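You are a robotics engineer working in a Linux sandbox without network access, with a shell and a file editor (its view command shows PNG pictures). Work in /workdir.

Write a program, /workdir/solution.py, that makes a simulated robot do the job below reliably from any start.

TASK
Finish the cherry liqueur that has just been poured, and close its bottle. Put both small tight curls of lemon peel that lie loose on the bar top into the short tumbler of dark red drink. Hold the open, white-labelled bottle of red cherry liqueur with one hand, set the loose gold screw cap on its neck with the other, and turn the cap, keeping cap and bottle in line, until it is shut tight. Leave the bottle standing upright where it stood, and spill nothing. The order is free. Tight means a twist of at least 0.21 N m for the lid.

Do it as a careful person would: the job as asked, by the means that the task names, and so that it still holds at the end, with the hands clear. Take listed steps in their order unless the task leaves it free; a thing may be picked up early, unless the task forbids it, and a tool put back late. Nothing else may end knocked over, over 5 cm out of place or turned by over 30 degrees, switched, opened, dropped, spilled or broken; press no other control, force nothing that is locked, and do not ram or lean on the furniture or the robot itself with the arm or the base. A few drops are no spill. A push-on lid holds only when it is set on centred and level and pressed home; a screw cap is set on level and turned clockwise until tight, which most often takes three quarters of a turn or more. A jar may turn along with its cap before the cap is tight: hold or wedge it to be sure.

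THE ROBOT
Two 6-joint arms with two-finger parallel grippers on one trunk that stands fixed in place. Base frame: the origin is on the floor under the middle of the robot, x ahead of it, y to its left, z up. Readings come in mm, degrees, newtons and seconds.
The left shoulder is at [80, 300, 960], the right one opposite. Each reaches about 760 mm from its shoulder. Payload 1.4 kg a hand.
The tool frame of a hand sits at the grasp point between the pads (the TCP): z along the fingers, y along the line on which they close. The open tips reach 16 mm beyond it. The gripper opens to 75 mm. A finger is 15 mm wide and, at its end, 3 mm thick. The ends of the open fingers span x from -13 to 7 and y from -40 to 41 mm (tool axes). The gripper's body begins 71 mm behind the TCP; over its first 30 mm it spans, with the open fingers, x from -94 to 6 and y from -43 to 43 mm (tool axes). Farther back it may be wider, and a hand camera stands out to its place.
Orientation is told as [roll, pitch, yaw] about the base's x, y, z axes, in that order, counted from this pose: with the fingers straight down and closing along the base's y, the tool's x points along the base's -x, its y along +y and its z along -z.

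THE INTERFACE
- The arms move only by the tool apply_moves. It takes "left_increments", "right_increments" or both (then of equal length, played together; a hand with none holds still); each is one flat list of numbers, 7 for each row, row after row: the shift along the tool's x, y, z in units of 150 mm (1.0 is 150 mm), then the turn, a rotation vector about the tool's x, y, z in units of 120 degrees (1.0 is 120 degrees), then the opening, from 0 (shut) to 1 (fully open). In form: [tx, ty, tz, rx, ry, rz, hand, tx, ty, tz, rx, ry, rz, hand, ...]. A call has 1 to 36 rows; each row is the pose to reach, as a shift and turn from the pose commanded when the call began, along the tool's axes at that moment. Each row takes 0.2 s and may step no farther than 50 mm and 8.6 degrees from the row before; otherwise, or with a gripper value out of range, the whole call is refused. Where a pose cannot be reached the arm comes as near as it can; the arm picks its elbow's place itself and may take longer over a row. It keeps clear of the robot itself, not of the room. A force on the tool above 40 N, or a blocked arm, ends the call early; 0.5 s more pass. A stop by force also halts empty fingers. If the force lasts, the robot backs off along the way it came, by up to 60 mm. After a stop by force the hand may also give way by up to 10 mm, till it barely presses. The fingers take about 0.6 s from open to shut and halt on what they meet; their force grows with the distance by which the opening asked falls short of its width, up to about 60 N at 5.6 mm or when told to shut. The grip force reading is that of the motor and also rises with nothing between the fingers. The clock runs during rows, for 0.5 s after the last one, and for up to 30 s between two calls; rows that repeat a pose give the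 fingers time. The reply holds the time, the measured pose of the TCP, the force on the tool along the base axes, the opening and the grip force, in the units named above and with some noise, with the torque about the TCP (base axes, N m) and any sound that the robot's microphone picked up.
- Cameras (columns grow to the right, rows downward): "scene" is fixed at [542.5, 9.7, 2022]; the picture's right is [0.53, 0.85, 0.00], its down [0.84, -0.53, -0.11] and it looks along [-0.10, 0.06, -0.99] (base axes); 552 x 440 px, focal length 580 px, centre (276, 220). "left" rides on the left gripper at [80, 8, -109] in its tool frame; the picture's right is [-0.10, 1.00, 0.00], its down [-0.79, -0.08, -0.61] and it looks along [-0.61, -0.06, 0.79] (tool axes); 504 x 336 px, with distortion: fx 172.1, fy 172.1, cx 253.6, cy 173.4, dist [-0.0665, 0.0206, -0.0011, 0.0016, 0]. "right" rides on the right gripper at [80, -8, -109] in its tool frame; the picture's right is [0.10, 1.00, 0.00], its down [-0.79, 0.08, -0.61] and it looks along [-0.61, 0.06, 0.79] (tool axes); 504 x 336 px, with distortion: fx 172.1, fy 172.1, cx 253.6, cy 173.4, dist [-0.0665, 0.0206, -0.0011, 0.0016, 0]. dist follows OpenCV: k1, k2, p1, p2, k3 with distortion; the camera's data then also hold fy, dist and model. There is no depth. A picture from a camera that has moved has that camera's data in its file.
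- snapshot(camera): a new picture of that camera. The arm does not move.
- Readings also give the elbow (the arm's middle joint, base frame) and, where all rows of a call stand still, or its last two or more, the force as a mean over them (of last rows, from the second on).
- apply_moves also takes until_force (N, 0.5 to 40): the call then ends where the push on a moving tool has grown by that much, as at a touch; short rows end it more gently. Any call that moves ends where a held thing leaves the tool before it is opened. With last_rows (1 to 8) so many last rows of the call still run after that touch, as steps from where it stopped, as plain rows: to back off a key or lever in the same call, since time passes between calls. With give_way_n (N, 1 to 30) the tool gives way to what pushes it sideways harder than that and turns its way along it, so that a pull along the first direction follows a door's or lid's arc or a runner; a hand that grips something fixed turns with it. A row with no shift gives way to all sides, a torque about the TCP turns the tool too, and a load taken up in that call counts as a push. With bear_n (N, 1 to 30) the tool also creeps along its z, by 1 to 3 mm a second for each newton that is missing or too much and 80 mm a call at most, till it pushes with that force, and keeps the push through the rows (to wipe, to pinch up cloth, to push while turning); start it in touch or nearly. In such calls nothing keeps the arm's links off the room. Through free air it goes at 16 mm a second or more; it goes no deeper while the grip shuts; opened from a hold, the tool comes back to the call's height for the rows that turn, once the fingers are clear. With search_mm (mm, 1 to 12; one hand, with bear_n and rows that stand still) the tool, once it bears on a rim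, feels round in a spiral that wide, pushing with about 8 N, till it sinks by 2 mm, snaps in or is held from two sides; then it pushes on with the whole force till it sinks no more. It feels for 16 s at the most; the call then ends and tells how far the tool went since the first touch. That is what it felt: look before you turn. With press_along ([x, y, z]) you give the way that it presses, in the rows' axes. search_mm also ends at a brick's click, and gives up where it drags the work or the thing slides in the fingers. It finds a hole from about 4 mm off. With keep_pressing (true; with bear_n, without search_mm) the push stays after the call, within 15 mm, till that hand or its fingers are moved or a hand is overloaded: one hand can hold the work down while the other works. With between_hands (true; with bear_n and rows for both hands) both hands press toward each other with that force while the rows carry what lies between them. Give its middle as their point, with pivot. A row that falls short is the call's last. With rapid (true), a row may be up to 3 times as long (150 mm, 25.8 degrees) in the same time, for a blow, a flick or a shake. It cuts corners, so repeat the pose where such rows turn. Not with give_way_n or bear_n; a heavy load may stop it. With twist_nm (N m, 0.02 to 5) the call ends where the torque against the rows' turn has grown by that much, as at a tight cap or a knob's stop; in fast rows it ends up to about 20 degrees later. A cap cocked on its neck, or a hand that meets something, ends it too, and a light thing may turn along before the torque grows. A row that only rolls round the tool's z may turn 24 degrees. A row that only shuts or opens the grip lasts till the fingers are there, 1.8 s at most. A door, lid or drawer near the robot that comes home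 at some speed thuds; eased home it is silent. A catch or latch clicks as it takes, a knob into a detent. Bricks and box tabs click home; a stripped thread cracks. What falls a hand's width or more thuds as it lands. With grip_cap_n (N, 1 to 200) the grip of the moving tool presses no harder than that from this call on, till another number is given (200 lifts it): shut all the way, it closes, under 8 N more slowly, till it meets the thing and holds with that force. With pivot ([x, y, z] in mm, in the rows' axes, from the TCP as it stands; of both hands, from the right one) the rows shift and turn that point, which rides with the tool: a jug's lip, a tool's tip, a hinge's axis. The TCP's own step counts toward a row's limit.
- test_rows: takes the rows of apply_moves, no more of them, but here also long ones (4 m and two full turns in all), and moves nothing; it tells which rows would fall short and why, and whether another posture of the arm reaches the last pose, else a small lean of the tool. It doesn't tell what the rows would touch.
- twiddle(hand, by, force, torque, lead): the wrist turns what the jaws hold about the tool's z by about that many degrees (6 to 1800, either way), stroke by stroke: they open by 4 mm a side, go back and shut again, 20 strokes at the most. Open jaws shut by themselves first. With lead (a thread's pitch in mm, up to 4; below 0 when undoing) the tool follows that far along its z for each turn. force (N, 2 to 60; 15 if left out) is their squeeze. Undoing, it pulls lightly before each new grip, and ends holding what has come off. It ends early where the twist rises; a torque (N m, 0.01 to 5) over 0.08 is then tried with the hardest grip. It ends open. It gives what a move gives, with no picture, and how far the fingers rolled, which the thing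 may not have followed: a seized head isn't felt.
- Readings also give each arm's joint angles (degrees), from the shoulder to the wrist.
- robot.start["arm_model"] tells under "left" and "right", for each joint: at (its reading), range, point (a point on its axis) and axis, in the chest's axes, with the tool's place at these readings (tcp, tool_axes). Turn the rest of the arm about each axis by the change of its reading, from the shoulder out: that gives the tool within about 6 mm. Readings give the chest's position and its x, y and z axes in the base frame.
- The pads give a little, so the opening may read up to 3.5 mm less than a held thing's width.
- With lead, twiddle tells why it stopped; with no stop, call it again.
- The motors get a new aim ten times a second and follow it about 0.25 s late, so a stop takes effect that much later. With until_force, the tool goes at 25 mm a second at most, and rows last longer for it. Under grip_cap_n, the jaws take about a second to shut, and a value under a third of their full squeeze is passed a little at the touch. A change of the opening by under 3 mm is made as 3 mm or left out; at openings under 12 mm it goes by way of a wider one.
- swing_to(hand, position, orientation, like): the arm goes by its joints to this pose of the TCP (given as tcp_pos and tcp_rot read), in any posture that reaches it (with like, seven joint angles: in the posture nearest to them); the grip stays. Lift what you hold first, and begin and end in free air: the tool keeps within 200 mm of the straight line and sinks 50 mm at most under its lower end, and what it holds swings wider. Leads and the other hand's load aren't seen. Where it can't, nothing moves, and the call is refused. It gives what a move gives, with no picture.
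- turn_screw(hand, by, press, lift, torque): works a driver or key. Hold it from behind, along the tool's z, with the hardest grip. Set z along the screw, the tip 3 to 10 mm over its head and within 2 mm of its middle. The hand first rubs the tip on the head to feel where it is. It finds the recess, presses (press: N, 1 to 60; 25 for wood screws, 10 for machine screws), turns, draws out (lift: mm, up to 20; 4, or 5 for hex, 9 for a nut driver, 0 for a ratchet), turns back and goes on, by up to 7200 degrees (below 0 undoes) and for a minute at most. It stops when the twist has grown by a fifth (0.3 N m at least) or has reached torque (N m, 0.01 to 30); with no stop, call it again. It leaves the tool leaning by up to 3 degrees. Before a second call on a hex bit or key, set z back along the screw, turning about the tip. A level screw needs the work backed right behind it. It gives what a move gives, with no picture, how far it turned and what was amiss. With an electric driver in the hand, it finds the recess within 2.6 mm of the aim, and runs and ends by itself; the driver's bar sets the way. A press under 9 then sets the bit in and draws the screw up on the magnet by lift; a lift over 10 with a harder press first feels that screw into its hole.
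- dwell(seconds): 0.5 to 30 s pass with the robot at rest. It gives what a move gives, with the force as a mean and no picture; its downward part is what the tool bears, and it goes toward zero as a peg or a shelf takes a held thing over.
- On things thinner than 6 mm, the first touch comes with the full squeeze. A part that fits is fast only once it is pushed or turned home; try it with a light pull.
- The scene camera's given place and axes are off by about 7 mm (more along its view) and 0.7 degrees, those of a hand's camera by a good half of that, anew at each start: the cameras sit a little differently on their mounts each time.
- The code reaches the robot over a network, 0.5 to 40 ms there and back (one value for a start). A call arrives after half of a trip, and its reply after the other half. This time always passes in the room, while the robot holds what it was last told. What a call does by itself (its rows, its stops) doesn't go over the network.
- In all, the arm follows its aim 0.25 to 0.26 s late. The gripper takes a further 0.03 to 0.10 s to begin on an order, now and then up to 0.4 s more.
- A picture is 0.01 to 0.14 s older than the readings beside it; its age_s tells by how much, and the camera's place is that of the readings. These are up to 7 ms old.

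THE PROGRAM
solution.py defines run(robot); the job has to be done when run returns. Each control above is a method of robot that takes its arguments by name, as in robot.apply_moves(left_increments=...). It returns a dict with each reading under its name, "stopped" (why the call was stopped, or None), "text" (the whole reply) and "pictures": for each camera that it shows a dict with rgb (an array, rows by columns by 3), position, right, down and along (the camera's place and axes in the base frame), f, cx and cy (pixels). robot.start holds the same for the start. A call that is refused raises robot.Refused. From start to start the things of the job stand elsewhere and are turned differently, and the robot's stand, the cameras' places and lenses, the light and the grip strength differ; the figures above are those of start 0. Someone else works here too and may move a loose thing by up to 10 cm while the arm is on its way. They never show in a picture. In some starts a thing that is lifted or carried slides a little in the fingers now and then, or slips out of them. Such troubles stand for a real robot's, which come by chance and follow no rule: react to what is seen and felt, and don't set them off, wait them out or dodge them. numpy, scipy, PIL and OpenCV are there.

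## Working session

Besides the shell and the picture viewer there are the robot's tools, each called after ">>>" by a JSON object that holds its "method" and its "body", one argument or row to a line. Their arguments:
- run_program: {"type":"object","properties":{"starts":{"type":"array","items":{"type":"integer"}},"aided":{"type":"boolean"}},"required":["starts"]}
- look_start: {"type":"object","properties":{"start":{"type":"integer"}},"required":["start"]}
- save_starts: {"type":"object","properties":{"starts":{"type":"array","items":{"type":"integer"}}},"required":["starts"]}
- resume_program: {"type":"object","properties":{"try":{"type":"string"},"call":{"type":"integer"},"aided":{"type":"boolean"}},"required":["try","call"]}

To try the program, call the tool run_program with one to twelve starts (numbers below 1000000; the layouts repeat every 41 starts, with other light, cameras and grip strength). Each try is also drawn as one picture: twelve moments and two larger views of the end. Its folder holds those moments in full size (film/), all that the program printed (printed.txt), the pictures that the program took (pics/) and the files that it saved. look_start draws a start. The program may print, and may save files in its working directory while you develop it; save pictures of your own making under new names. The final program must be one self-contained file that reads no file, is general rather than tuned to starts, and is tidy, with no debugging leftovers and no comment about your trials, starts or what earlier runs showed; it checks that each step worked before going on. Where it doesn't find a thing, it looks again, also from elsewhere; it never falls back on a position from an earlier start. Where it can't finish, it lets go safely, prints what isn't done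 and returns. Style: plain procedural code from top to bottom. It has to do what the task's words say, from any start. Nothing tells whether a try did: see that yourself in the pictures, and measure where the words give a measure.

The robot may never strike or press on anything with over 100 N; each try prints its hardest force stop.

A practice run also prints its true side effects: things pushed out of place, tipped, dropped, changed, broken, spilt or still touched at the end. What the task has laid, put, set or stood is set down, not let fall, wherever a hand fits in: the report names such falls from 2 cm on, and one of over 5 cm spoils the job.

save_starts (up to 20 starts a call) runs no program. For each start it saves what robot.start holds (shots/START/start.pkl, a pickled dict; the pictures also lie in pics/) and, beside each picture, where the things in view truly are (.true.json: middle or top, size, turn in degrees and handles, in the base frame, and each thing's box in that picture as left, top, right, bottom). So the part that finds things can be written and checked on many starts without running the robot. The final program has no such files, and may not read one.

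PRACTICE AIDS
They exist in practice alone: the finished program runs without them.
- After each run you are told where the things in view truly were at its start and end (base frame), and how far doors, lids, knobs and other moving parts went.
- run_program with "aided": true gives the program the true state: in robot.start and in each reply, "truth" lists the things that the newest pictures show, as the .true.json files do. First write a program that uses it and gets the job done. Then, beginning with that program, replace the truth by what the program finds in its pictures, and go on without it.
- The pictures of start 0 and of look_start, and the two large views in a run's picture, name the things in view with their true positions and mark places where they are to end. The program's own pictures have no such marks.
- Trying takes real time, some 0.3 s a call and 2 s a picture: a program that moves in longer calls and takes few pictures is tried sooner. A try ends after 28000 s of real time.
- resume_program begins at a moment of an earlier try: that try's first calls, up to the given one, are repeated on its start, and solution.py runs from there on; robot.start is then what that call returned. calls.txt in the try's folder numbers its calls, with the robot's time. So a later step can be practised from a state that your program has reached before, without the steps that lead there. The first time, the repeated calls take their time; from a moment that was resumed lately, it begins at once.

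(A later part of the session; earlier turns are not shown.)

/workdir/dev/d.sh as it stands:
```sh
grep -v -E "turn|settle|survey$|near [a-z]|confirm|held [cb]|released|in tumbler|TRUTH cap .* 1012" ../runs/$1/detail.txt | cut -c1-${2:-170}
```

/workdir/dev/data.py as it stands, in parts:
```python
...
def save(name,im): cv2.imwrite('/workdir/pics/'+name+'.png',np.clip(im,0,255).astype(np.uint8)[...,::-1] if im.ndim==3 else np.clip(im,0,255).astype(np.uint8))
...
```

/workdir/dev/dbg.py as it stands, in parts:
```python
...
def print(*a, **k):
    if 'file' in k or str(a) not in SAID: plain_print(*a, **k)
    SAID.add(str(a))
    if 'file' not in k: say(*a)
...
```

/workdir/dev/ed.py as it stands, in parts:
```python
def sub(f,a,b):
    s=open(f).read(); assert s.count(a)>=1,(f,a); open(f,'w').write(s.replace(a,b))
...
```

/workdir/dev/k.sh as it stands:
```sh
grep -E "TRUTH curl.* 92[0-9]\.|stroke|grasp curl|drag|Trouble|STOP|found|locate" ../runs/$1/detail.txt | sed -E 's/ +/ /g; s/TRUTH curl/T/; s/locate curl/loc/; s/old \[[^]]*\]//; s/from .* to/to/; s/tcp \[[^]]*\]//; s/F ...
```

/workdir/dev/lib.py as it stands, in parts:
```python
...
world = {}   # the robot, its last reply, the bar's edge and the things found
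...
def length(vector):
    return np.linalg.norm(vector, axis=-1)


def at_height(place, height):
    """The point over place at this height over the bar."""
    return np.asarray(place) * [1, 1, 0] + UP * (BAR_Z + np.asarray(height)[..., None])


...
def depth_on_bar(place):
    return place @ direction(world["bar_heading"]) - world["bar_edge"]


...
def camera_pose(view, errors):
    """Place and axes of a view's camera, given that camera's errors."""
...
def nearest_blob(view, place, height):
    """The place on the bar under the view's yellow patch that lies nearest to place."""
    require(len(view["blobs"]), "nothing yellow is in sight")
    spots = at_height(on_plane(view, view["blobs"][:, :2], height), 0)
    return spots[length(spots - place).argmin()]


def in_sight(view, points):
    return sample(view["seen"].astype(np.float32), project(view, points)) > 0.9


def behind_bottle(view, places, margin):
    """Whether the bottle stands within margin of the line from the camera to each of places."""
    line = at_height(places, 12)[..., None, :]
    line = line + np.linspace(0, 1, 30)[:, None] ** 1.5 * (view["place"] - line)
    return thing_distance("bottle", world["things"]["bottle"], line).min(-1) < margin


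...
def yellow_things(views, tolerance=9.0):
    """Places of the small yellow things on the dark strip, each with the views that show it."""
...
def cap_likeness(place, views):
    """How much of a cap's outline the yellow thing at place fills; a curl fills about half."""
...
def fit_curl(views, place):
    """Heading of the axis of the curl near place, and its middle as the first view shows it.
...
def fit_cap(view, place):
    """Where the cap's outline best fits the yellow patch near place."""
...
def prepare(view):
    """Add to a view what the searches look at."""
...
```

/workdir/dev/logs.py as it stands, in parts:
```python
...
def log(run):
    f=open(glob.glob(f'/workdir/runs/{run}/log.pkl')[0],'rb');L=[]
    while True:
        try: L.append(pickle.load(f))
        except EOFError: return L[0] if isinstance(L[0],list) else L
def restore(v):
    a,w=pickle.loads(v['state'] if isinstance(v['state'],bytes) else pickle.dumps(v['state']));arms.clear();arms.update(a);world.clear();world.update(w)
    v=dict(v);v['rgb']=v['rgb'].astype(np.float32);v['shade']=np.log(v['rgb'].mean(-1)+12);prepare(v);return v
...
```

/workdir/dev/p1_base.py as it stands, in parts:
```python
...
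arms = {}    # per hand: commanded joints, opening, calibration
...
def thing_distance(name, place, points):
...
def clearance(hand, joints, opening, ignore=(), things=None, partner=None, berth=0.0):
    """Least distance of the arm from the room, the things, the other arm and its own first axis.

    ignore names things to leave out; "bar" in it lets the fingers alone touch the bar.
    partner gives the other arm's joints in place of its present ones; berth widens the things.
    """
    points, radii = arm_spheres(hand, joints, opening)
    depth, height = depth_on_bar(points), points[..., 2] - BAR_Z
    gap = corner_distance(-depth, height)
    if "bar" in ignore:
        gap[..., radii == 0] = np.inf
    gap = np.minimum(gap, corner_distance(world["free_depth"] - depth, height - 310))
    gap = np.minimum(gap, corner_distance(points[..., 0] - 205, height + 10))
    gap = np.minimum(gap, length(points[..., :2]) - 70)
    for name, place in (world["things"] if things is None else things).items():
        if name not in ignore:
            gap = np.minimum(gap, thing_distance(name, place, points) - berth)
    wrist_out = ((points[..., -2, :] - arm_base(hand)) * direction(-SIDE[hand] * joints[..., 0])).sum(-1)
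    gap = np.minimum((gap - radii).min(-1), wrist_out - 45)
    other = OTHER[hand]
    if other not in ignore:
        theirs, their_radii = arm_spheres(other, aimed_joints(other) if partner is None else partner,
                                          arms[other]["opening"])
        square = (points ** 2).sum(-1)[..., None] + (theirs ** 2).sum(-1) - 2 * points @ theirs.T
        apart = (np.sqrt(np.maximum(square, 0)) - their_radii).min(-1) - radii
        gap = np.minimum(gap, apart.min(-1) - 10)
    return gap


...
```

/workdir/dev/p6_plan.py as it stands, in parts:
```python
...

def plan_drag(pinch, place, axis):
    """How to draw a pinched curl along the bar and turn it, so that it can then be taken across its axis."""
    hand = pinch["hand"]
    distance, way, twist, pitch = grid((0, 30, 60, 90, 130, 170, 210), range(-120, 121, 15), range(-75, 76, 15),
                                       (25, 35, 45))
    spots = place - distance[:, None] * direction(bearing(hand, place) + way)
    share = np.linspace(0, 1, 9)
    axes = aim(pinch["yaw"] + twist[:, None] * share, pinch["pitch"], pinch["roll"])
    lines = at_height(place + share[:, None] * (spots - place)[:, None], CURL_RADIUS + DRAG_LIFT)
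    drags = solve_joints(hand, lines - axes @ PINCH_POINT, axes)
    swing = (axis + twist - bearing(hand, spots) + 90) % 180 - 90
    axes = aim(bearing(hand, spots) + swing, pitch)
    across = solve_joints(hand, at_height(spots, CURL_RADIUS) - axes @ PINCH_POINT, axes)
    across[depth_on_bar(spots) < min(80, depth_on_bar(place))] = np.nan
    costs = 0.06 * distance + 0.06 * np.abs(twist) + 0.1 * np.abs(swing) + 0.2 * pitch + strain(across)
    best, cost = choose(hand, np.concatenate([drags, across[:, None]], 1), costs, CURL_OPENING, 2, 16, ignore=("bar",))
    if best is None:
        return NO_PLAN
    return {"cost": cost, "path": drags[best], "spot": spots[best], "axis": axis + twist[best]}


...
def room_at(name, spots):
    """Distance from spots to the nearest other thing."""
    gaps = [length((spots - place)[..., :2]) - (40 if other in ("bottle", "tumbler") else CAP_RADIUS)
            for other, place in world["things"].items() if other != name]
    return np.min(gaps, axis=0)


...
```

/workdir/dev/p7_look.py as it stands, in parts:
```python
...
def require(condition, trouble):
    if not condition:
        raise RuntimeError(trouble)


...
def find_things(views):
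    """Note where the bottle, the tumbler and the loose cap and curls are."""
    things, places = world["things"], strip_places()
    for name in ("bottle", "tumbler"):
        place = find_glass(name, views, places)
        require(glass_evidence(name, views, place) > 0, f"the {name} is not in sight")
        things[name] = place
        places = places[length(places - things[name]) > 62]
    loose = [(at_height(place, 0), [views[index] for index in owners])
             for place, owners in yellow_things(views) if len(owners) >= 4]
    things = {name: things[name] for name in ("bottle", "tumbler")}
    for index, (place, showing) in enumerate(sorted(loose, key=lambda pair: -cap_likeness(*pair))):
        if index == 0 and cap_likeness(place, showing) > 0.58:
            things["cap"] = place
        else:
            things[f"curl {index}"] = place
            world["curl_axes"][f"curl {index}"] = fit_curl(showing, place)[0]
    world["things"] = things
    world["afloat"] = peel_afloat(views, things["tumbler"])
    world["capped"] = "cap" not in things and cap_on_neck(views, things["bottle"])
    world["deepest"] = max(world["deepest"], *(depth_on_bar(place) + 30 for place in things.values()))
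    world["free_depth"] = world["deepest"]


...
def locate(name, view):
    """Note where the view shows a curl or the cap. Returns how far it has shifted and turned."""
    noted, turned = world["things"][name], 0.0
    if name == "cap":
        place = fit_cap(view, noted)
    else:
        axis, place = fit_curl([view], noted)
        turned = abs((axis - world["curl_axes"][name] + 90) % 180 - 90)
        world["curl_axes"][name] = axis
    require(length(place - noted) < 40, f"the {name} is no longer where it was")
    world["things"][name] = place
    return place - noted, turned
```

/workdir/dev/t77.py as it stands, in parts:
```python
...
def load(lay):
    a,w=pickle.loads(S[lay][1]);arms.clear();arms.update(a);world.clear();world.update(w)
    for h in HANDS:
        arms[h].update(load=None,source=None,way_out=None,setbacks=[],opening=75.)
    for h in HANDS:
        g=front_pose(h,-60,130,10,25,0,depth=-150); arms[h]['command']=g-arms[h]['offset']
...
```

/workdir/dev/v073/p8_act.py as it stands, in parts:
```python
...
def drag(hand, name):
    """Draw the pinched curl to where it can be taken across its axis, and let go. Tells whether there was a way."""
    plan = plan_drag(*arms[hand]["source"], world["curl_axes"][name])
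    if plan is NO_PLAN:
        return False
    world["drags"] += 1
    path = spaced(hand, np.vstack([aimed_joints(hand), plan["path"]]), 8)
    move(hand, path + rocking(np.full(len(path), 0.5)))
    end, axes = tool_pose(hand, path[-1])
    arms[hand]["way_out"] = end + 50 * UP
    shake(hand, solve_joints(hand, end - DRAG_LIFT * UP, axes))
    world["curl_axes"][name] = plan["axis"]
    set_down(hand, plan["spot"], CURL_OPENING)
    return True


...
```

```bash
cd /workdir/dev; for s in 686 727 768 645; do echo == $s; sh d.sh 075_start$s 200 | grep -v -E "^\[1 0\]|evidence"; done
```

```text
== 686
[36 58]   found {'bottle': [-1.0, 1.0], 'tumbler': [-1.0, 4.0], 'cap': [4.0, 2.0], 'curl 1': [-3.0, 3.0], 'curl 2': [5.0, 4.0]} capped False
[40 71]   locate curl 1 right err [-3.   1.6] old [-3.3  2.6] axis 40.0
[43 74]   locate curl 1 right err [-1.7  0.9] old [-3.   1.6] axis 35.0
[47 85]   grasp curl 1 right w 15.1 F 7.1 tcp [606.8 -99.2 934.4] rel 81 pitch 45
[50 91]    TRUTH curl [ 502.  -70. 1064. -153.  171.]
[62 118]    TRUTH curl [ 490.  -72.  940. -152.  179.]
[62 118]   locate curl 2 left err [0.3 2.6] old [5.2 3.7] axis 20.0
[68 135]   grasp curl 2 left w 23.8 F 4.6 tcp [491.9 162.4 933.4] rel 21 pitch 50
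[68 135]   drag False None 20.0
[69 139]   STOP left stopped in row 6 (left hand): the held thing left the tool; the comman F [-0.3, 1.0, -0.4] q [  6.1  33.1  63.   74.4  41.9 -84.1]
[69 139] Trouble: the curl 2 slipped out of the fingers
[76 152]    TRUTH curl [ 502.  159.  928. -130.  166.]
[101 195]   found {'bottle': [2.0, 1.0], 'tumbler': [-2.0, 2.0], 'cap': [3.0, 2.0], 'curl 1': [3.0, 7.0]} capped False
[105 207]   locate curl 1 left err [ 0.4 -0.1] old [3.3 6.8] axis 45.0
[111 225]   grasp curl 1 left w 22.7 F 7.4 tcp [503.2 162.3 935.3] rel 24 pitch 30
[115 235]   drag True [508.5 248.7 920. ] 30.0
[119 245]    TRUTH curl [ 506.  244.  928. -150.  178.]
[119 245]    TRUTH cap [501. 270. 931.  94.   0.]
[119 245]   locate curl 1 left err [-0.3 15.3] old [2.5 4.7] axis 100.0
[122 251]   locate curl 1 left err [-1.9 19.6] old [-0.3 15.3] axis 105.0
[128 268]   grasp curl 1 left w 31.1 F 6.5 tcp [503.3 265.6 934.1] rel 93 pitch 20
[132 279]   drag True [474.3 266.4 920. ] 165.0
[136 285]    TRUTH cap [468. 268. 931. 156.   0.]
[136 285]   locate curl 1 left err [-24.7  18.2] old [-31.7  22.4] axis 125.0
[139 289]   locate curl 1 left err [-27.3  13.6] old [-24.7  18.2] axis 135.0
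[143 299]   grasp curl 1 left w 29.0 F 7.4 tcp [476.1 259.4 934.5] rel 99 pitch 30
[143 299]   drag False None 135.0
[146 310]    TRUTH cap [ 491.  -62. 1071.  170.   25.]
[165 352]    TRUTH cap [498. -78. 944. 176.   6.]
[190 394]   found {'bottle': [1.0, 0.0], 'tumbler': [-4.0, 2.0], 'curl 0': [-2.0, 1.0]} capped False
[194 404]   locate curl 0 left err [-1.6 -0.5] old [-2.1  0.9] axis 30.0
[198 415]   grasp curl 0 left w 14.9 F 6.1 tcp [501.9 242.4 934.1] rel 98 pitch 25
[201 425]    TRUTH curl [ 497.  -72. 1081.  142.  149.]
[219 464]    TRUTH curl [504. -72. 963. 138. 147.]
[244 508]   found {'bottle': [2.0, -0.0], 'tumbler': [-1.0, 1.0]} capped False
[244 508] Done.
== 727
[36 59]   found {'bottle': [0.0, 1.0], 'tumbler': [-2.0, -0.0], 'cap': [6.0, 1.0], 'curl 1': [-1.0, 1.0], 'curl 2': [5.0, 2.0]} capped False
[40 72]   locate curl 1 right err [-3.2  0.4] old [-0.9  1.1] axis 30.0
[43 75]   locate curl 1 right err [-1.8 -0.7] old [-3.2  0.4] axis 35.0
[47 87]   grasp curl 1 right w 14.8 F 6.3 tcp [ 607.7 -100.5  933.8] rel 87 pitch 45
[50 92]    TRUTH curl [ 503.  -71. 1059. -149.  170.]
[62 118]    TRUTH curl [ 498.  -72.  940. -149.  178.]
[62 118]   locate curl 2 left err [-0.1  1.3] old [4.6 1.6] axis 15.0
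[68 136]   grasp curl 2 left w 20.7 F 5.7 tcp [489.3 160.5 935.2] rel 10 pitch 45
[68 136]   drag False None 15.0
[69 138]   STOP left stopped in row 3 (left hand): the held thing left the tool; the comman F [-0.2, 0.9, 1.0] q [  8.1  34.7  66.4  69.3  46.8 -73.4]
[69 138] Trouble: the curl 2 slipped out of the fingers
[76 151]    TRUTH curl [ 487.  156.  928. -173.  179.]
[101 194]   found {'bottle': [2.0, 1.0], 'tumbler': [-1.0, 1.0], 'cap': [6.0, 1.0], 'curl 1': [3.0, 6.0]} capped False
[105 207]   locate curl 1 left err [0.5 0.2] old [3.3 5.5] axis 10.0
[105 207] Trouble: the curl 1 is out of reach
[136 262]   found {'bottle': [1.0, 0.0], 'tumbler': [-2.0, 1.0], 'cap': [6.0, 1.0], 'curl 1': [2.0, 6.0]} capped False
[140 275]   locate curl 1 left err [-1.3  2.7] old [1.6 5.9] axis 10.0
[146 292]   grasp curl 1 left w 23.0 F 4.8 tcp [484.1 163.3 934.3] rel 173 pitch 50
[146 292]   drag False None 10.0
[149 303]    TRUTH curl [ 503.  -76. 1066. -141.  167.]
[168 345]    TRUTH curl [ 514.  -91.  940. -139.   41.]
[193 390]    TRUTH curl [ 492.  -62.  940. -149.  105.]
[193 390]   found {'bottle': [-0.0, 1.0], 'tumbler': [-2.0, -0.0], 'cap': [6.0, 1.0]} capped False
[193 390] Done.
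== 768
[36 58]   found {'bottle': [0.0, 1.0], 'tumbler': [-0.0, 1.0], 'cap': [6.0, 2.0], 'curl 1': [-2.0, 1.0], 'curl 2': [7.0, 6.0]} capped False
[40 70]   locate curl 1 right err [-1.9  0.9] old [-1.7  0.9] axis 40.0
[43 74]   locate curl 1 right err [-0.8  0.6] old [-1.9  0.9] axis 35.0
[47 85]   grasp curl 1 right w 15.1 F 6.5 tcp [ 608.6 -100.6  935.3] rel 82 pitch 45
[50 90]    TRUTH curl [ 504.  -71. 1058. -152.  170.]
[62 116]    TRUTH curl [ 495.  -72.  940. -151.  169.]
[62 116]   locate curl 2 left err [-0.7  3.2] old [6.9 6. ] axis 15.0
[67 131]   grasp curl 2 left w 22.3 F 7.2 tcp [491.8 162.9 933.7] rel 16 pitch 50
[67 131]   drag False None 15.0
[69 136]   STOP left stopped in row 3 (left hand): the held thing left the tool; the comman F [-2.7, 0.6, -0.8] q [  9.   32.   61.6  64.   50.9 -69.1]
[69 136] Trouble: the left hand did not get through
[76 149]    TRUTH curl [487. 143. 928. 159. 166.]
[101 192]   found {'bottle': [3.0, 1.0], 'tumbler': [0.0, 1.0], 'cap': [6.0, 3.0], 'curl 1': [5.0, 3.0]} capped False
[105 210]   locate curl 1 left err [-1.1  3.6] old [5.  3.5] axis 160.0
[110 230]   stroke left skew -29 from [485.9 146.6] to [483.3 163. ] depth 102
[114 237]    TRUTH curl [488. 160. 928. 160. 169.]
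[114 237]   locate curl 1 left err [-1.4  1.8] old [-4.7  3. ] axis 160.0
[119 255]   stroke left skew -61 from [486.6 161.8] to [477.5 172.4] depth 96
[123 264]    TRUTH curl [475. 178. 928. 152. 166.]
[123 264]   locate curl 1 left err [-1.1  0.6] old [ 2.5 -5.6] axis 150.0
[128 282]   stroke left skew -82 from [473.9 178.6] to [453.7 194.2] depth 72
[132 288]    TRUTH curl [459. 203. 928. 153. 179.]
[132 288]   locate curl 1 left err [-1.3  3.4] old [-5.3 -8.8] axis 155.0
[136 298]   locate curl 1 left err [-1.6  0.9] old [-1.3  3.4] axis 155.0
[142 316]   grasp curl 1 left w 15.3 F 6.9 tcp [451.5 204.3 931.2] rel 98 pitch 60
[145 325]    TRUTH curl [ 472.  -41. 1059.  139.  156.]
[184 395]    TRUTH curl [ 486.  -55.  940. -134.   41.]
[184 395]    TRUTH curl [ 517.  -82.  940. -101.   57.]
[184 395]   found {'bottle': [2.0, 1.0], 'tumbler': [-1.0, 2.0], 'cap': [6.0, 2.0]} capped False
[184 395] Done.
== 645
[36 58]   found {'bottle': [2.0, -0.0], 'tumbler': [-0.0, 1.0], 'cap': [6.0, -0.0], 'curl 1': [-3.0, -2.0], 'curl 2': [7.0, 3.0]} capped False
[40 70]   locate curl 1 right err [-1.7 -0.8] old [-3.5 -1.8] axis 30.0
[44 81]   grasp curl 1 right w 15.1 F 5.6 tcp [ 606.7 -101.7  933.7] rel 83 pitch 45
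[47 87]    TRUTH curl [ 503.  -70. 1059. -153.  166.]
[60 116]    TRUTH curl [ 489.  -69.  940. -163.  175.]
[60 116]   locate curl 2 left err [0.5 0.2] old [7.1 2.9] axis 15.0
[66 134]   grasp curl 2 left w 22.7 F 6.3 tcp [491.4 157.9 934.9] rel 9 pitch 40
[66 134]   drag False None 15.0
[69 143]    TRUTH curl [ 505.  -70. 1068. -118.  174.]
[85 180]    TRUTH curl [518. -80. 940. -73.  55.]
[110 223]   found {'bottle': [3.0, -1.0], 'tumbler': [-3.0, -0.0], 'cap': [5.0, 1.0]} capped False
[110 223] Done.
```

View /workdir/runs/075_start686/film.png

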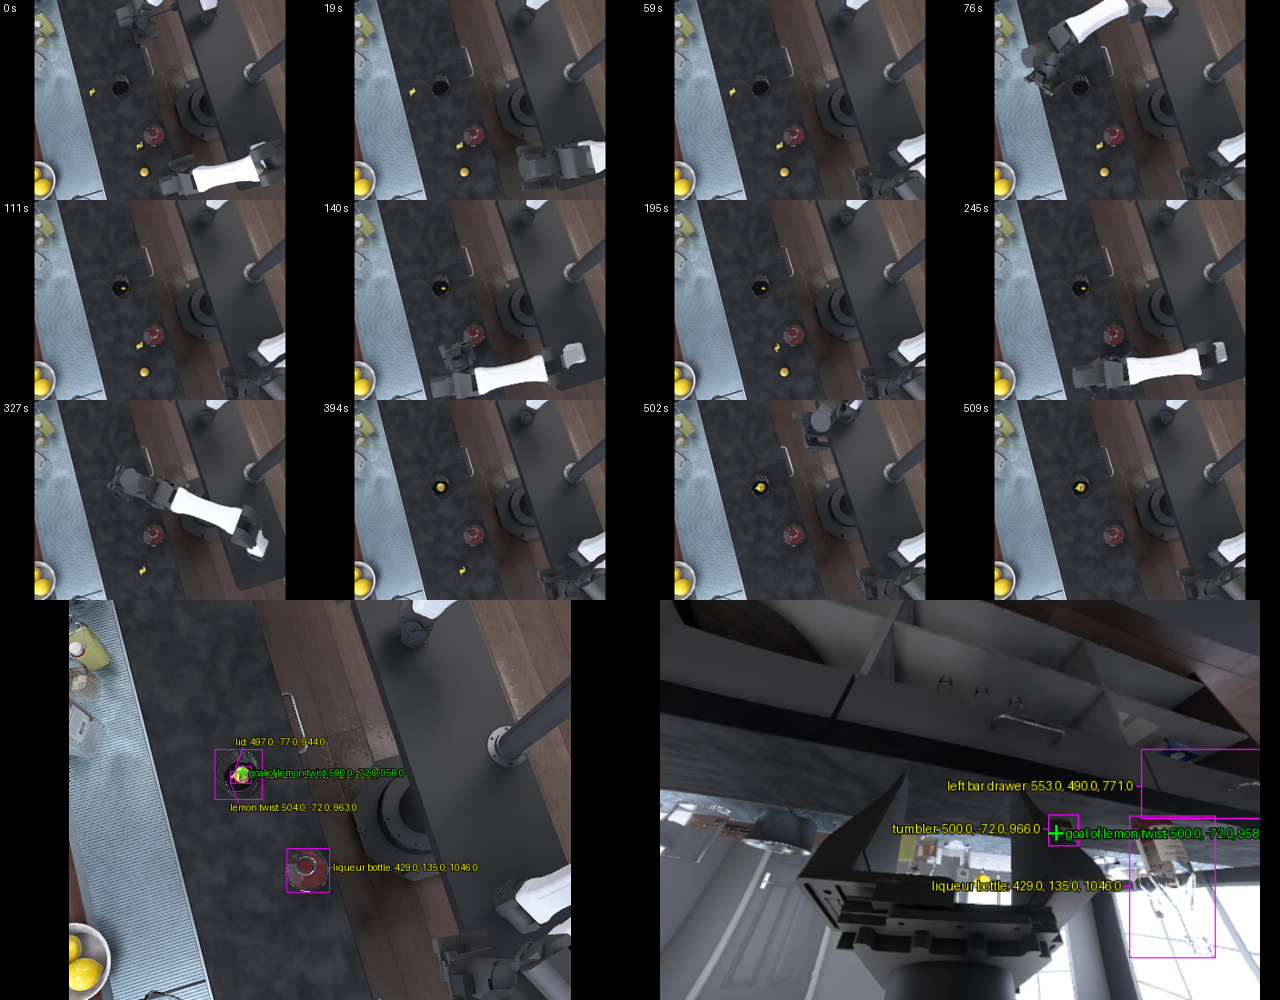

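```bash
cd /workdir/dev; cat logs.py; ls ../runs/073_start622/pics | grep png | sed 's/.png//' | tr '\n' ' '; cat t78.py
```

```text
from lib import *
import lib,pickle,glob,sys
np.set_printoptions(suppress=True,precision=1,linewidth=220)
def log(run):
    f=open(glob.glob(f'/workdir/runs/{run}/log.pkl')[0],'rb');L=[]
    while True:
        try: L.append(pickle.load(f))
        except EOFError: return L[0] if isinstance(L[0],list) else L
def restore(v):
    a,w=pickle.loads(v['state'] if isinstance(v['state'],bytes) else pickle.dumps(v['state']));arms.clear();arms.update(a);world.clear();world.update(w)
    v=dict(v);v['rgb']=v['rgb'].astype(np.float32);v['shade']=np.log(v['rgb'].mean(-1)+12);prepare(v);return v
def draw(v,sc=1.5,marks=True,gain=1.0):
    im=cv2.resize(np.clip(v['rgb']*gain,0,255).astype(np.uint8),None,fx=sc,fy=sc,interpolation=cv2.INTER_CUBIC)
    def pts(P,c):
        for p in project(v,P).reshape(-1,2):
            if np.isfinite(p).all(): cv2.circle(im,tuple(((p+.5)*sc-.5).round().astype(int).tolist()),int(sc>2),c,-1)
    if marks:
      for n,L in v['truth'].items():
        for t in L:
            if n=='tumbler':
                for r,h in ((34,0),(39,92),(32,22)): pts(ring(v,t[:3],r,h,np.arange(0,360,10)),(0,255,0))
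            if n=='bottle':
                for r,h in ((36,0),(12.5,253),(12.5,190)): pts(ring(v,t[:3],r,h,np.arange(0,360,15)),(0,255,0))
    if v['camera']!='scene': im=im[::-1,::-1].copy()
    cv2.putText(im,v['tag']+' '+v['camera'],(4,14),0,0.5,(0,255,0),1);return im
def sheet(name,ims,cols):
    H=max(i.shape[0] for i in ims);W=max(i.shape[1] for i in ims)
    ims=[cv2.copyMakeBorder(i,0,H-i.shape[0],0,W-i.shape[1],0) for i in ims]
    while len(ims)%cols: ims.append(ims[0]*0)
    cv2.imwrite('/workdir/pics/'+name+'.png',np.vstack([np.hstack(ims[i:i+cols]) for i in range(0,len(ims),cols)])[...,::-1])
def crop(v,centre,half,sc=5,gain=1.6,marks=True):
    im=draw(v,sc,marks,gain);p=(project(v,centre)+.5)*sc
    if v['camera']!='scene': p=np.array(im.shape[1::-1])-p
    half=np.array(half)*sc
    return cv2.getRectSubPix(im,tuple((2*half).astype(int).tolist()),tuple(p.tolist()))
000_left 000_right 000_scene 001_scene 013_left 016_left 018_left 021_left 023_left 026_left 030_right 032_right 035_right 037_right 040_right 042_right 045_scene 050_right 060_left 061_right 062_scene 064_left 067_left 069_left 072_left 074_left 077_left 092_right 101_left 102_right 103_scene 105_left 107_left 110_left 112_left 114_left 117_left 133_left 140_left 142_left 145_left 147_left 149_left 151_left 155_right 157_right 159_right 161_right 163_right 166_right 168_scene 172_left 191_left 192_right 193_scene 203_left 304_left 306_left 308_left 310_left 312_left 314_left 318_right 320_right 322_right 324_right 326_right 328_right 330_scene from logs import *
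ims=[]
for run,call in [a.split(':') for a in sys.argv[1:]]:
    v=[v for v in log(run) if v['call']==int(call)][0]; w=restore(v)
    im=draw(w,1.2,False,1.3)
    m=cv2.resize((~w['seen']).astype(np.uint8),im.shape[1::-1])[::-1,::-1]>0
    im[m]=(im[m]*0.7+np.array([0,0,70])).astype(np.uint8)
    H,W=im.shape[:2]
    for b in w['blobs']: cv2.circle(im,(int(W-b[0]*1.2),int(H-b[1]*1.2)),int(b[2]*0.8),(255,0,255),1)
    for n,p in world['things'].items():
        q=project(w,at_height(p,8))
        if np.isfinite(q).all(): cv2.drawMarker(im,(int(W-q[0]*1.2),int(H-q[1]*1.2)),(0,255,0),0,8)
    cv2.putText(im,run+' '+call,(4,30),0,0.5,(0,255,0),1); ims.append(im)
sheet('a',ims,2)
```

```bash
cd /workdir; python3 -c "
from PIL import Image
d='runs/073_start622/pics/'
ims=[Image.open(d+n).convert('RGB') for n in ('133_left.png','092_right.png','045_scene.png','168_scene.png')]
W=Image.new('RGB',(1104,776))
W.paste(ims[0].rotate(180),(0,0));W.paste(ims[1].rotate(180),(552,0));W.paste(ims[2],(0,336));W.paste(ims[3],(552,336));W.save('pics/a.png')"; cd dev; cat > t84.py <<'E'
from logs import *
import os
R={'cap':[], 'curl':[]}
for d in sorted(glob.glob('/workdir/runs/0[67]*/log.pkl')):
    run=d.split('/')[3]
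    for v in log(run):
        if v['tag']!='near': continue
        w=restore(v)
        for n in ('cap','curl'):
            for t in v['truth'].get(n,[]):
                if t[2]>934 or length(t[:3]-w['place'])>300 or not len(w['blobs']): continue
                p=at_height(t[:3],0)
                try:
                    s=nearest_blob(w,p,8)
                    if length(s-p)>20: continue
                    q=fit_cap(w,p); c=fit_curl([w],p)[1]
                except Exception as e: continue
                R[n].append((cap_likeness(q,[w]),cap_likeness(c,[w]),run,v['call']))
for n in R:
    a=np.array([r[:2] for r in R[n]]); print(n,len(a)); print((100*np.percentile(a,[0,1,5,50,95,99,100],axis=0).T).round())
print(sorted(R['cap'],key=lambda r:r[1])[:4]); print(sorted(R['curl'],key=lambda r:-r[1])[:6])
E
timeout 560 python3 t84.py
```

```text
cap 29
[[58. 60. 68. 92. 95. 95. 95.]
 [50. 53. 61. 67. 79. 84. 84.]]
curl 275
[[11. 15. 17. 29. 40. 45. 93.]
 [ 9. 12. 17. 29. 40. 44. 69.]]
[(np.float64(0.580859375), np.float64(0.501904296875), '071_start465', 40), (np.float64(0.63701171875), np.float64(0.6), '075_start768', 136), (np.float64(0.887353515625), np.float64(0.6240234375), '072_start522', 101), (np.float64(0.76103515625), np.float64(0.625), '071_start481', 68)]
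[(np.float64(0.928125), np.float64(0.690625), '075_start686', 119), (np.float64(0.535498046875), np.float64(0.47919921875), '072_start563', 77), (np.float64(0.3806640625), np.float64(0.44951171875), '072_start563', 90), (np.float64(0.5171875), np.float64(0.4416015625), '072_start522', 92), (np.float64(0.327294921875), np.float64(0.434375), '072_start522', 81), (np.float64(0.3568359375), np.float64(0.424560546875), '072_start530', 76)]
```

View /workdir/pics/a.png

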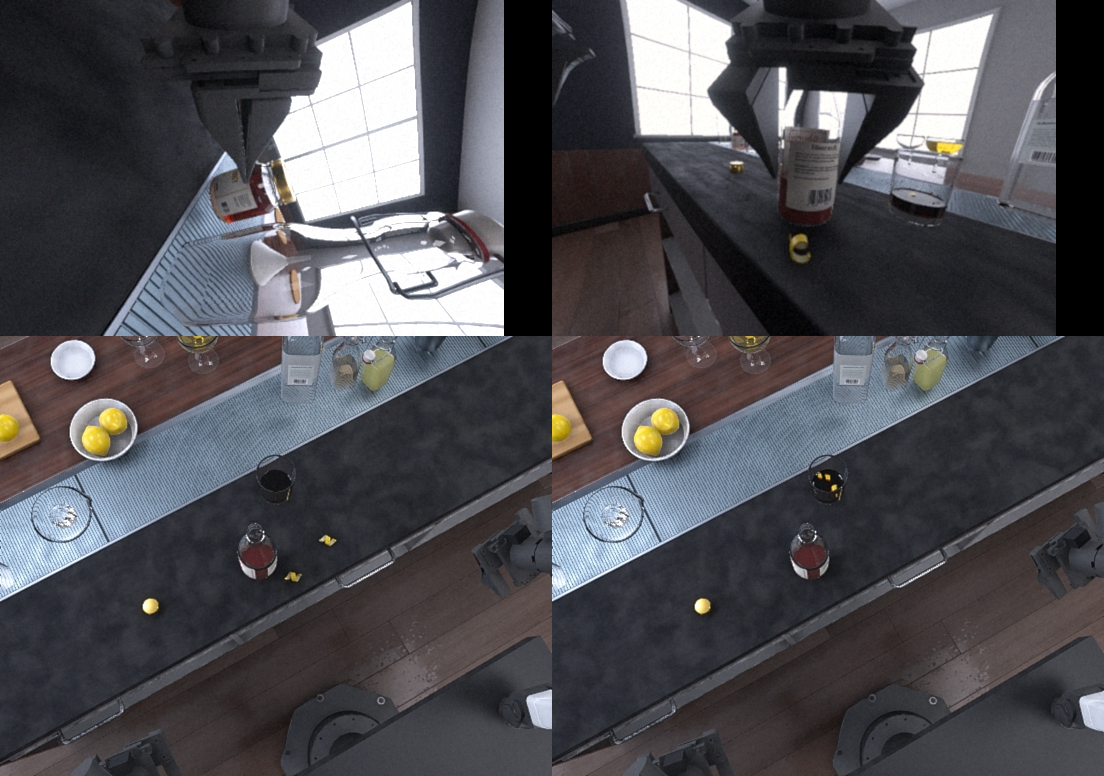

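```bash
cd /workdir/dev; nproc; cat > t85.py <<'E'
from logs import *
from multiprocessing import Pool
def job(d):
    run=d.split('/')[3]; out=[]
    L=log(run); groups=[]; cur=[]
    for i,v in enumerate(L):
        if v['tag']=='survey':
            cur.append(v)
            if v['camera']=='scene': groups.append((cur,L[i+1] if i+1<len(L) else v)); cur=[]
    for g,nxt in groups:
        views=[restore(v) for v in g]
        restore(nxt)
        if not world['calibrated'] or 'tumbler' not in world['things']: continue
        for w in views:
            w['place'],w['axes']=camera_pose(w,world['errors'][w['camera']]); prepare(w)
        T=[t for v in g for n in ('cap','curl') for t in v['truth'].get(n,[]) if t[2]<935]
        for p,o in yellow_things(views):
            if len(o)<2: continue
            true=any(length((p-t[:3])[:2])<25 for t in T)
            sees=sum(bool(in_sight(w,p[None]).all() and not behind_bottle(w,p,0)) for w in views)
            out.append((run,g[-1]['call'],true,len(o),sees,int(depth_on_bar(p)),p[:2].round().tolist(),12 in o))
    return out
if __name__=='__main__':
    with Pool(4) as P: R=sum(P.map(job,sorted(glob.glob('/workdir/runs/0[67]*/log.pkl'))),[])
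    pickle.dump(R,open('phantoms.pkl','wb'))
    a=np.array([r[3:6] for r in R if r[2]]); print('true',len(a)); print(np.percentile(a,[0,1,5,50,95,100],axis=0).T, np.percentile(a[:,0]/a[:,1],[0,1,5,50])*100)
    print([r for r in R if r[2] and r[3]<6][:12])
    print('false',sum(not r[2] for r in R)); [print(r) for r in sorted([r for r in R if not r[2]],key=lambda r:-r[3])[:14]]
E
OMP_NUM_THREADS=1 timeout 570 python3 t85.py
```

```text
2
true 214
[[  2.    2.1   5.   10.   13.   13. ]
 [  2.    2.    5.   11.   13.   13. ]
 [ 34.   38.3  91.6 124.  229.  263. ]] [ 55.6  63.6  75.  100. ]
[('071_start457', 36, True, 5, 9, 122, [605.0, 302.0], True), ('071_start457', 188, True, 5, 7, 122, [605.0, 303.0], True), ('071_start481', 103, True, 4, 3, 111, [488.0, 152.0], True), ('071_start481', 149, True, 5, 5, 129, [506.0, 252.0], True), ('071_start481', 149, True, 2, 2, 100, [477.0, 150.0], True), ('071_start481', 180, True, 2, 2, 98, [476.0, 150.0], True), ('071_start481', 211, True, 4, 2, 99, [476.0, 155.0], True), ('071_start481', 211, True, 4, 6, 128, [505.0, 252.0], True), ('071_start481', 246, True, 5, 5, 128, [505.0, 251.0], True), ('071_start481', 246, True, 2, 2, 100, [477.0, 150.0], True), ('071_start481', 277, True, 3, 2, 98, [475.0, 155.0], True), ('075_start686', 101, True, 5, 7, 126, [505.0, 165.0], True)]
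false 277
('060_start313', 35, False, 13, 13, 126, [602.0, 202.0], True)
('060_start313', 109, False, 13, 13, 126, [602.0, 201.0], True)
('060_start316', 35, False, 13, 13, 125, [552.0, 300.0], True)
('060_start316', 111, False, 13, 13, 126, [553.0, 301.0], True)
('060_start319', 35, False, 13, 13, 125, [602.0, 249.0], True)
('060_start319', 35, False, 13, 13, 91, [567.0, -252.0], True)
('060_start319', 35, False, 13, 13, 36, [512.0, 39.0], True)
('060_start323', 114, False, 13, 13, 124, [602.0, 302.0], True)
('063_start325', 36, False, 13, 12, 124, [599.0, 251.0], True)
('063_start325', 36, False, 13, 13, 38, [514.0, 19.0], True)
('063_start325', 111, False, 13, 12, 125, [600.0, 252.0], True)
('063_start329', 111, False, 13, 13, 124, [605.0, 301.0], True)
('063_start331', 36, False, 13, 13, 123, [652.0, 199.0], True)
('063_start334', 36, False, 13, 13, 180, [658.0, -199.0], True)
```

```bash
cd /workdir/dev; python3 - <<'E'
import pickle,collections
R=pickle.load(open('phantoms.pkl','rb'))
aided={r[0] for r in R if r[2]}
F=[r for r in R if not r[2] and r[0] in aided]
print(len(aided),len({r[:2] for r in R if r[0] in aided}),len(F))
for r in sorted(F,key=lambda r:-r[3])[:12]: print(r)
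print('unaided deep'); 
for r in sorted([r for r in R if r[0] not in aided and (r[5]>265 or r[3]<0.55*r[4])],key=lambda r:-r[3])[:10]: print(r)
print([r for r in R if r[2] and r[5]>230])
E
sh k.sh 075_start744; sh k.sh 075_start634
```

```text
39 109 10
('074_start622', 36, False, 3, 10, 298, [775.0, 568.0], False)
('071_start457', 124, False, 2, 7, 305, [789.0, 627.0], False)
('071_start470', 198, False, 2, 11, 301, [829.0, 561.0], False)
('072_start552', 36, False, 2, 11, 313, [841.0, 539.0], False)
('072_start552', 221, False, 2, 11, 305, [833.0, 571.0], False)
('072_start552', 221, False, 2, 10, 312, [840.0, 542.0], False)
('075_start662', 36, False, 2, 7, 297, [776.0, 653.0], False)
('075_start662', 143, False, 2, 9, 298, [777.0, 623.0], False)
('075_start703', 146, False, 2, 8, 282, [763.0, 609.0], False)
('075_start744', 201, False, 2, 5, 294, [776.0, 636.0], False)
unaided deep
('064_start357', 79, False, 6, 12, 126, [555.0, -224.0], True)
('063_start321', 36, False, 4, 9, 59, [437.0, -313.0], True)
('060_start320', 35, False, 3, 12, 292, [768.0, 494.0], False)
('060_start320', 111, False, 3, 13, 298, [774.0, 464.0], False)
('063_start321', 36, False, 3, 13, 219, [597.0, -245.0], False)
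('060_start319', 155, False, 2, 6, 297, [776.0, 576.0], False)
('060_start320', 111, False, 2, 12, 278, [754.0, 509.0], False)
('060_start320', 157, False, 2, 8, 280, [756.0, 494.0], False)
('063_start321', 155, False, 2, 6, 213, [591.0, -242.0], False)
('063_start321', 338, False, 2, 12, 213, [591.0, -242.0], False)
[('070_start429', 36, True, 10, 12, 262, [787.0, -208.0], True), ('070_start429', 102, True, 10, 11, 262, [787.0, -209.0], True), ('071_start470', 36, True, 11, 12, 263, [789.0, -208.0], True), ('071_start481', 36, True, 9, 9, 233, [611.0, -95.0], True), ('072_start511', 36, True, 10, 12, 261, [787.0, -207.0], True), ('072_start552', 36, True, 10, 12, 261, [787.0, -207.0], True), ('075_start634', 36, True, 10, 12, 260, [787.0, -208.0], True), ('075_start727', 36, True, 7, 9, 233, [611.0, -97.0], True)]
T [ 660. -199. 928. 117. 166.] T [603. 60. 928. -57. 166.] [36 57] found {'bottle': [3.0, 1.0], 'tumbler': [-3.0, -1.0], 'cap': [3.0, 2.0], 'curl 1': [4.0, 0.0], 'curl 2': [-0.0, 0.0]} capped False
err [-2.9 -0.3]  axis 115.0 [44 78] grasp curl 2 right w 23.6   rel 28 pitch 40
[48 88] drag True [ 587.2 -256. 920. ] 175.0
T [ 590. -256. 928. 176. 166.] err [-1.5 0. ]  axis 175.0 [56 107] grasp curl 2 right w 15.2   rel 93 pitch 30
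err [-1.8 1.1]  axis 125.0 [76 153] stroke right skew -18 to [593.4 50.7] depth 114
T [602. 59. 928. -50. 150.] err [ 0.3 -1.5]  axis 125.0 [85 174] stroke right skew -18 to [593.6 46. ] depth 114
err [ 0.2 -1.6]  axis 140.0 err [ 8.5 -2.6]  axis 135.0 [98 206] grasp curl 1 right w 0.0   rel 24 pitch 50
[98 206] Trouble: the fingers missed the curl 1
T [588. 46. 928. -16. 176.] [131 262] found {'bottle': [4.0, 0.0], 'tumbler': [-2.0, -2.0], 'cap': [3.0, 2.0], 'curl 1': [2.0, -0.0]} capped False
err [ 2.9 -0.2]  axis 170.0 [141 291] grasp curl 1 right w 23.2   rel 41 pitch 45
[145 301] drag True [570.7 23.7 920. ] 170.0
T [569. 22. 928. -26. 171.] err [ 4. -0.1]  axis 155.0 err [ 3.6 -0.7]  axis 155.0 [158 336] grasp curl 1 left w 14.8   rel 82 pitch 45
[201 414] found {'bottle': [2.0, 0.0], 'tumbler': [-4.0, -0.0], 'cap': [4.0, 3.0]} capped False
T [ 789. -206. 928. 117. 166.] T [ 623. -185. 928. 25. 164.] [36 56] found {'bottle': [-1.0, -1.0], 'tumbler': [-1.0, -4.0], 'cap': [2.0, -0.0], 'curl 1': [-3.0, -1.0], 'curl 2': [-2.0, -2.0]} capped 
err [-1.9 -1.3]  axis 25.0 [46 84] grasp curl 1 right w 14.9   rel 98 pitch 40
err [-4.1 -7.7]  axis 115.0 [78 160] stroke right skew -12 to [ 771.9 -223.4] depth 246
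err [-5.1 -1.3]  axis 125.0 [88 193] stroke right skew -2 to [ 770.9 -217.1] depth 245
err [-5. -9.1]  axis 120.0 [98 218] stroke right skew -7 to [ 771. -224.8] depth 245
T [ 789. -207. 928. 124. 178.] err [-4.6 -6.7]  axis 120.0 [109 245] stroke right skew -7 to [ 771.4 -223.4] depth 245
err [-7.5 -6.9]  axis 120.0 [120 274] stroke right skew -7 to [ 765.9 -225.5] depth 240
T [ 783. -207. 928. 125. 166.] err [-5.3 -0.5]  axis 130.0 [132 313] stroke right skew 3 to [ 761.2 -220. ] depth 235
T [ 776. -211. 928. 123. 169.] err [-3.8 -6.1]  axis 120.0 [141 335] stroke right skew -7 to [ 753.3 -231.1] depth 227
T [ 771. -214. 928. 125. 166.] err [-3.3 -0.8]  axis 125.0 [150 357] stroke right skew -2 to [ 748.8 -228.9] depth 223
T [ 753. -227. 928. 126. 7.] err [-3.6 -2.1]  axis 125.0 [161 390] stroke right skew 29 to [ 724.1 -231.6] depth 198
T [ 710. -237. 928. 121. 169.] err [-3.4 -4.4]  axis 125.0 [170 416] stroke right skew 30 to [ 681.3 -243.7] depth 155
T [ 672. -240. 928. 114. 150.] err [-2.5 -3.2]  axis 110.0 err [-3.8 0.5]  axis 115.0 [182 443] grasp curl 2 right w 23.5   rel 38 pitch 45
[186 454] drag True [ 630.1 -285.9 920. ] 175.0
T [ 635. -280. 928. 172. 176.] err [-3.1 0. ]  axis 175.0 [194 473] grasp curl 2 right w 14.9   rel 96 pitch 40
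[245 564] found {'bottle': [-1.0, -2.0], 'tumbler': [-4.0, -2.0], 'cap': [1.0, -1.0]} capped False
```

```bash
cd /workdir/dev; python3 - <<'E'
from ed import *
sub('p1_base.py','gap = np.minimum(gap, thing_distance(name, place, points) - berth)','gap = np.minimum(gap, thing_distance(name, place, points) - berth * (name != "cap"))')
sub('p1_base.py','berth widens the things.','berth widens the bottle and the tumbler.')
sub('p6_plan.py','def plan_drag(pinch, place, axis):','def plan_drag(name, pinch, place):')
sub('p6_plan.py','''    hand = pinch["hand"]
    distance, way''','''    hand, axis = pinch["hand"], world["curl_axes"][name]
    distance, way''')
sub('p6_plan.py','''    across[depth_on_bar(spots) < min(80, depth_on_bar(place))] = np.nan
''','''    across[depth_on_bar(spots) < min(80, depth_on_bar(place))] = np.nan
    across[room_at(name, lines).min(-1) < min(40, room_at(name, place) - 1)] = np.nan
''')
sub('p8_act.py','plan_drag(*arms[hand]["source"], world["curl_axes"][name])','plan_drag(name, *arms[hand]["source"])')
sub('p7_look.py','''    loose = [(at_height(place, 0), [views[index] for index in owners])
             for place, owners in yellow_things(views) if len(owners) >= 4]
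''','''    loose = [(at_height(place, 0), [views[index] for index in owners]) for place, owners in yellow_things(views)
             if len(owners) >= max(4, 0.5 * sum(in_sight(view, place) and not behind_bottle(view, place, 0)
                                                for view in views))]
''')
sub('p7_look.py','''        world["curl_axes"][name] = axis
    require(''','''        world["curl_axes"][name] = axis
        require(cap_likeness(fit_cap(view, noted), [view]) < 0.65, f"the cap stands where the {name} was")
    require(''')
E
sh mk.sh; python3 lint.py; python3 t82.py > o2.txt 2>&1; diff o1.txt o2.txt; grep -n "plan_drag\|def room_at" *.py | grep -v "^lib\|^t[0-9]\|^solution"
```

```text
unused function run
undefined set()
long [] lines 1834
2c2
< 6 curl 1 [608.  62.] ax 125  |r23 skew -17 view 1 |r21 skew -17 view 1 HANDY depth 99
---
> 6 curl 1 [608.  62.] ax 125  norake
6,7c6,7
< 19 curl 2 [ 787. -208.] ax 120  |r16 skew -7 view 1 |r23 skew -6 view 1 |r25 skew 24 view 1 |r25 skew 14 view 1 |r25 skew 4 view 1 HANDY depth 158
< 22 curl 2 [575. -54.] ax 175  |r25 skew 59 view 0 HANDY depth 74
---
> 19 curl 2 [ 787. -208.] ax 120  |r11 skew -7 view 1 |r20 skew -6 view 1 |r25 skew 4 view 1 |r25 skew 4 view 1 |r23 skew 5 view 1 |r25 skew 16 view 1 |r25 skew 6 view 1 HANDY depth 122
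> 22 curl 2 [575. -54.] ax 175  |r23 skew 59 view 0 HANDY depth 76
p6_plan.py:55:def plan_drag(name, pinch, place):
p6_plan.py:121:def room_at(name, spots):
p8_act.py:210:    plan = plan_drag(name, *arms[hand]["source"])
```

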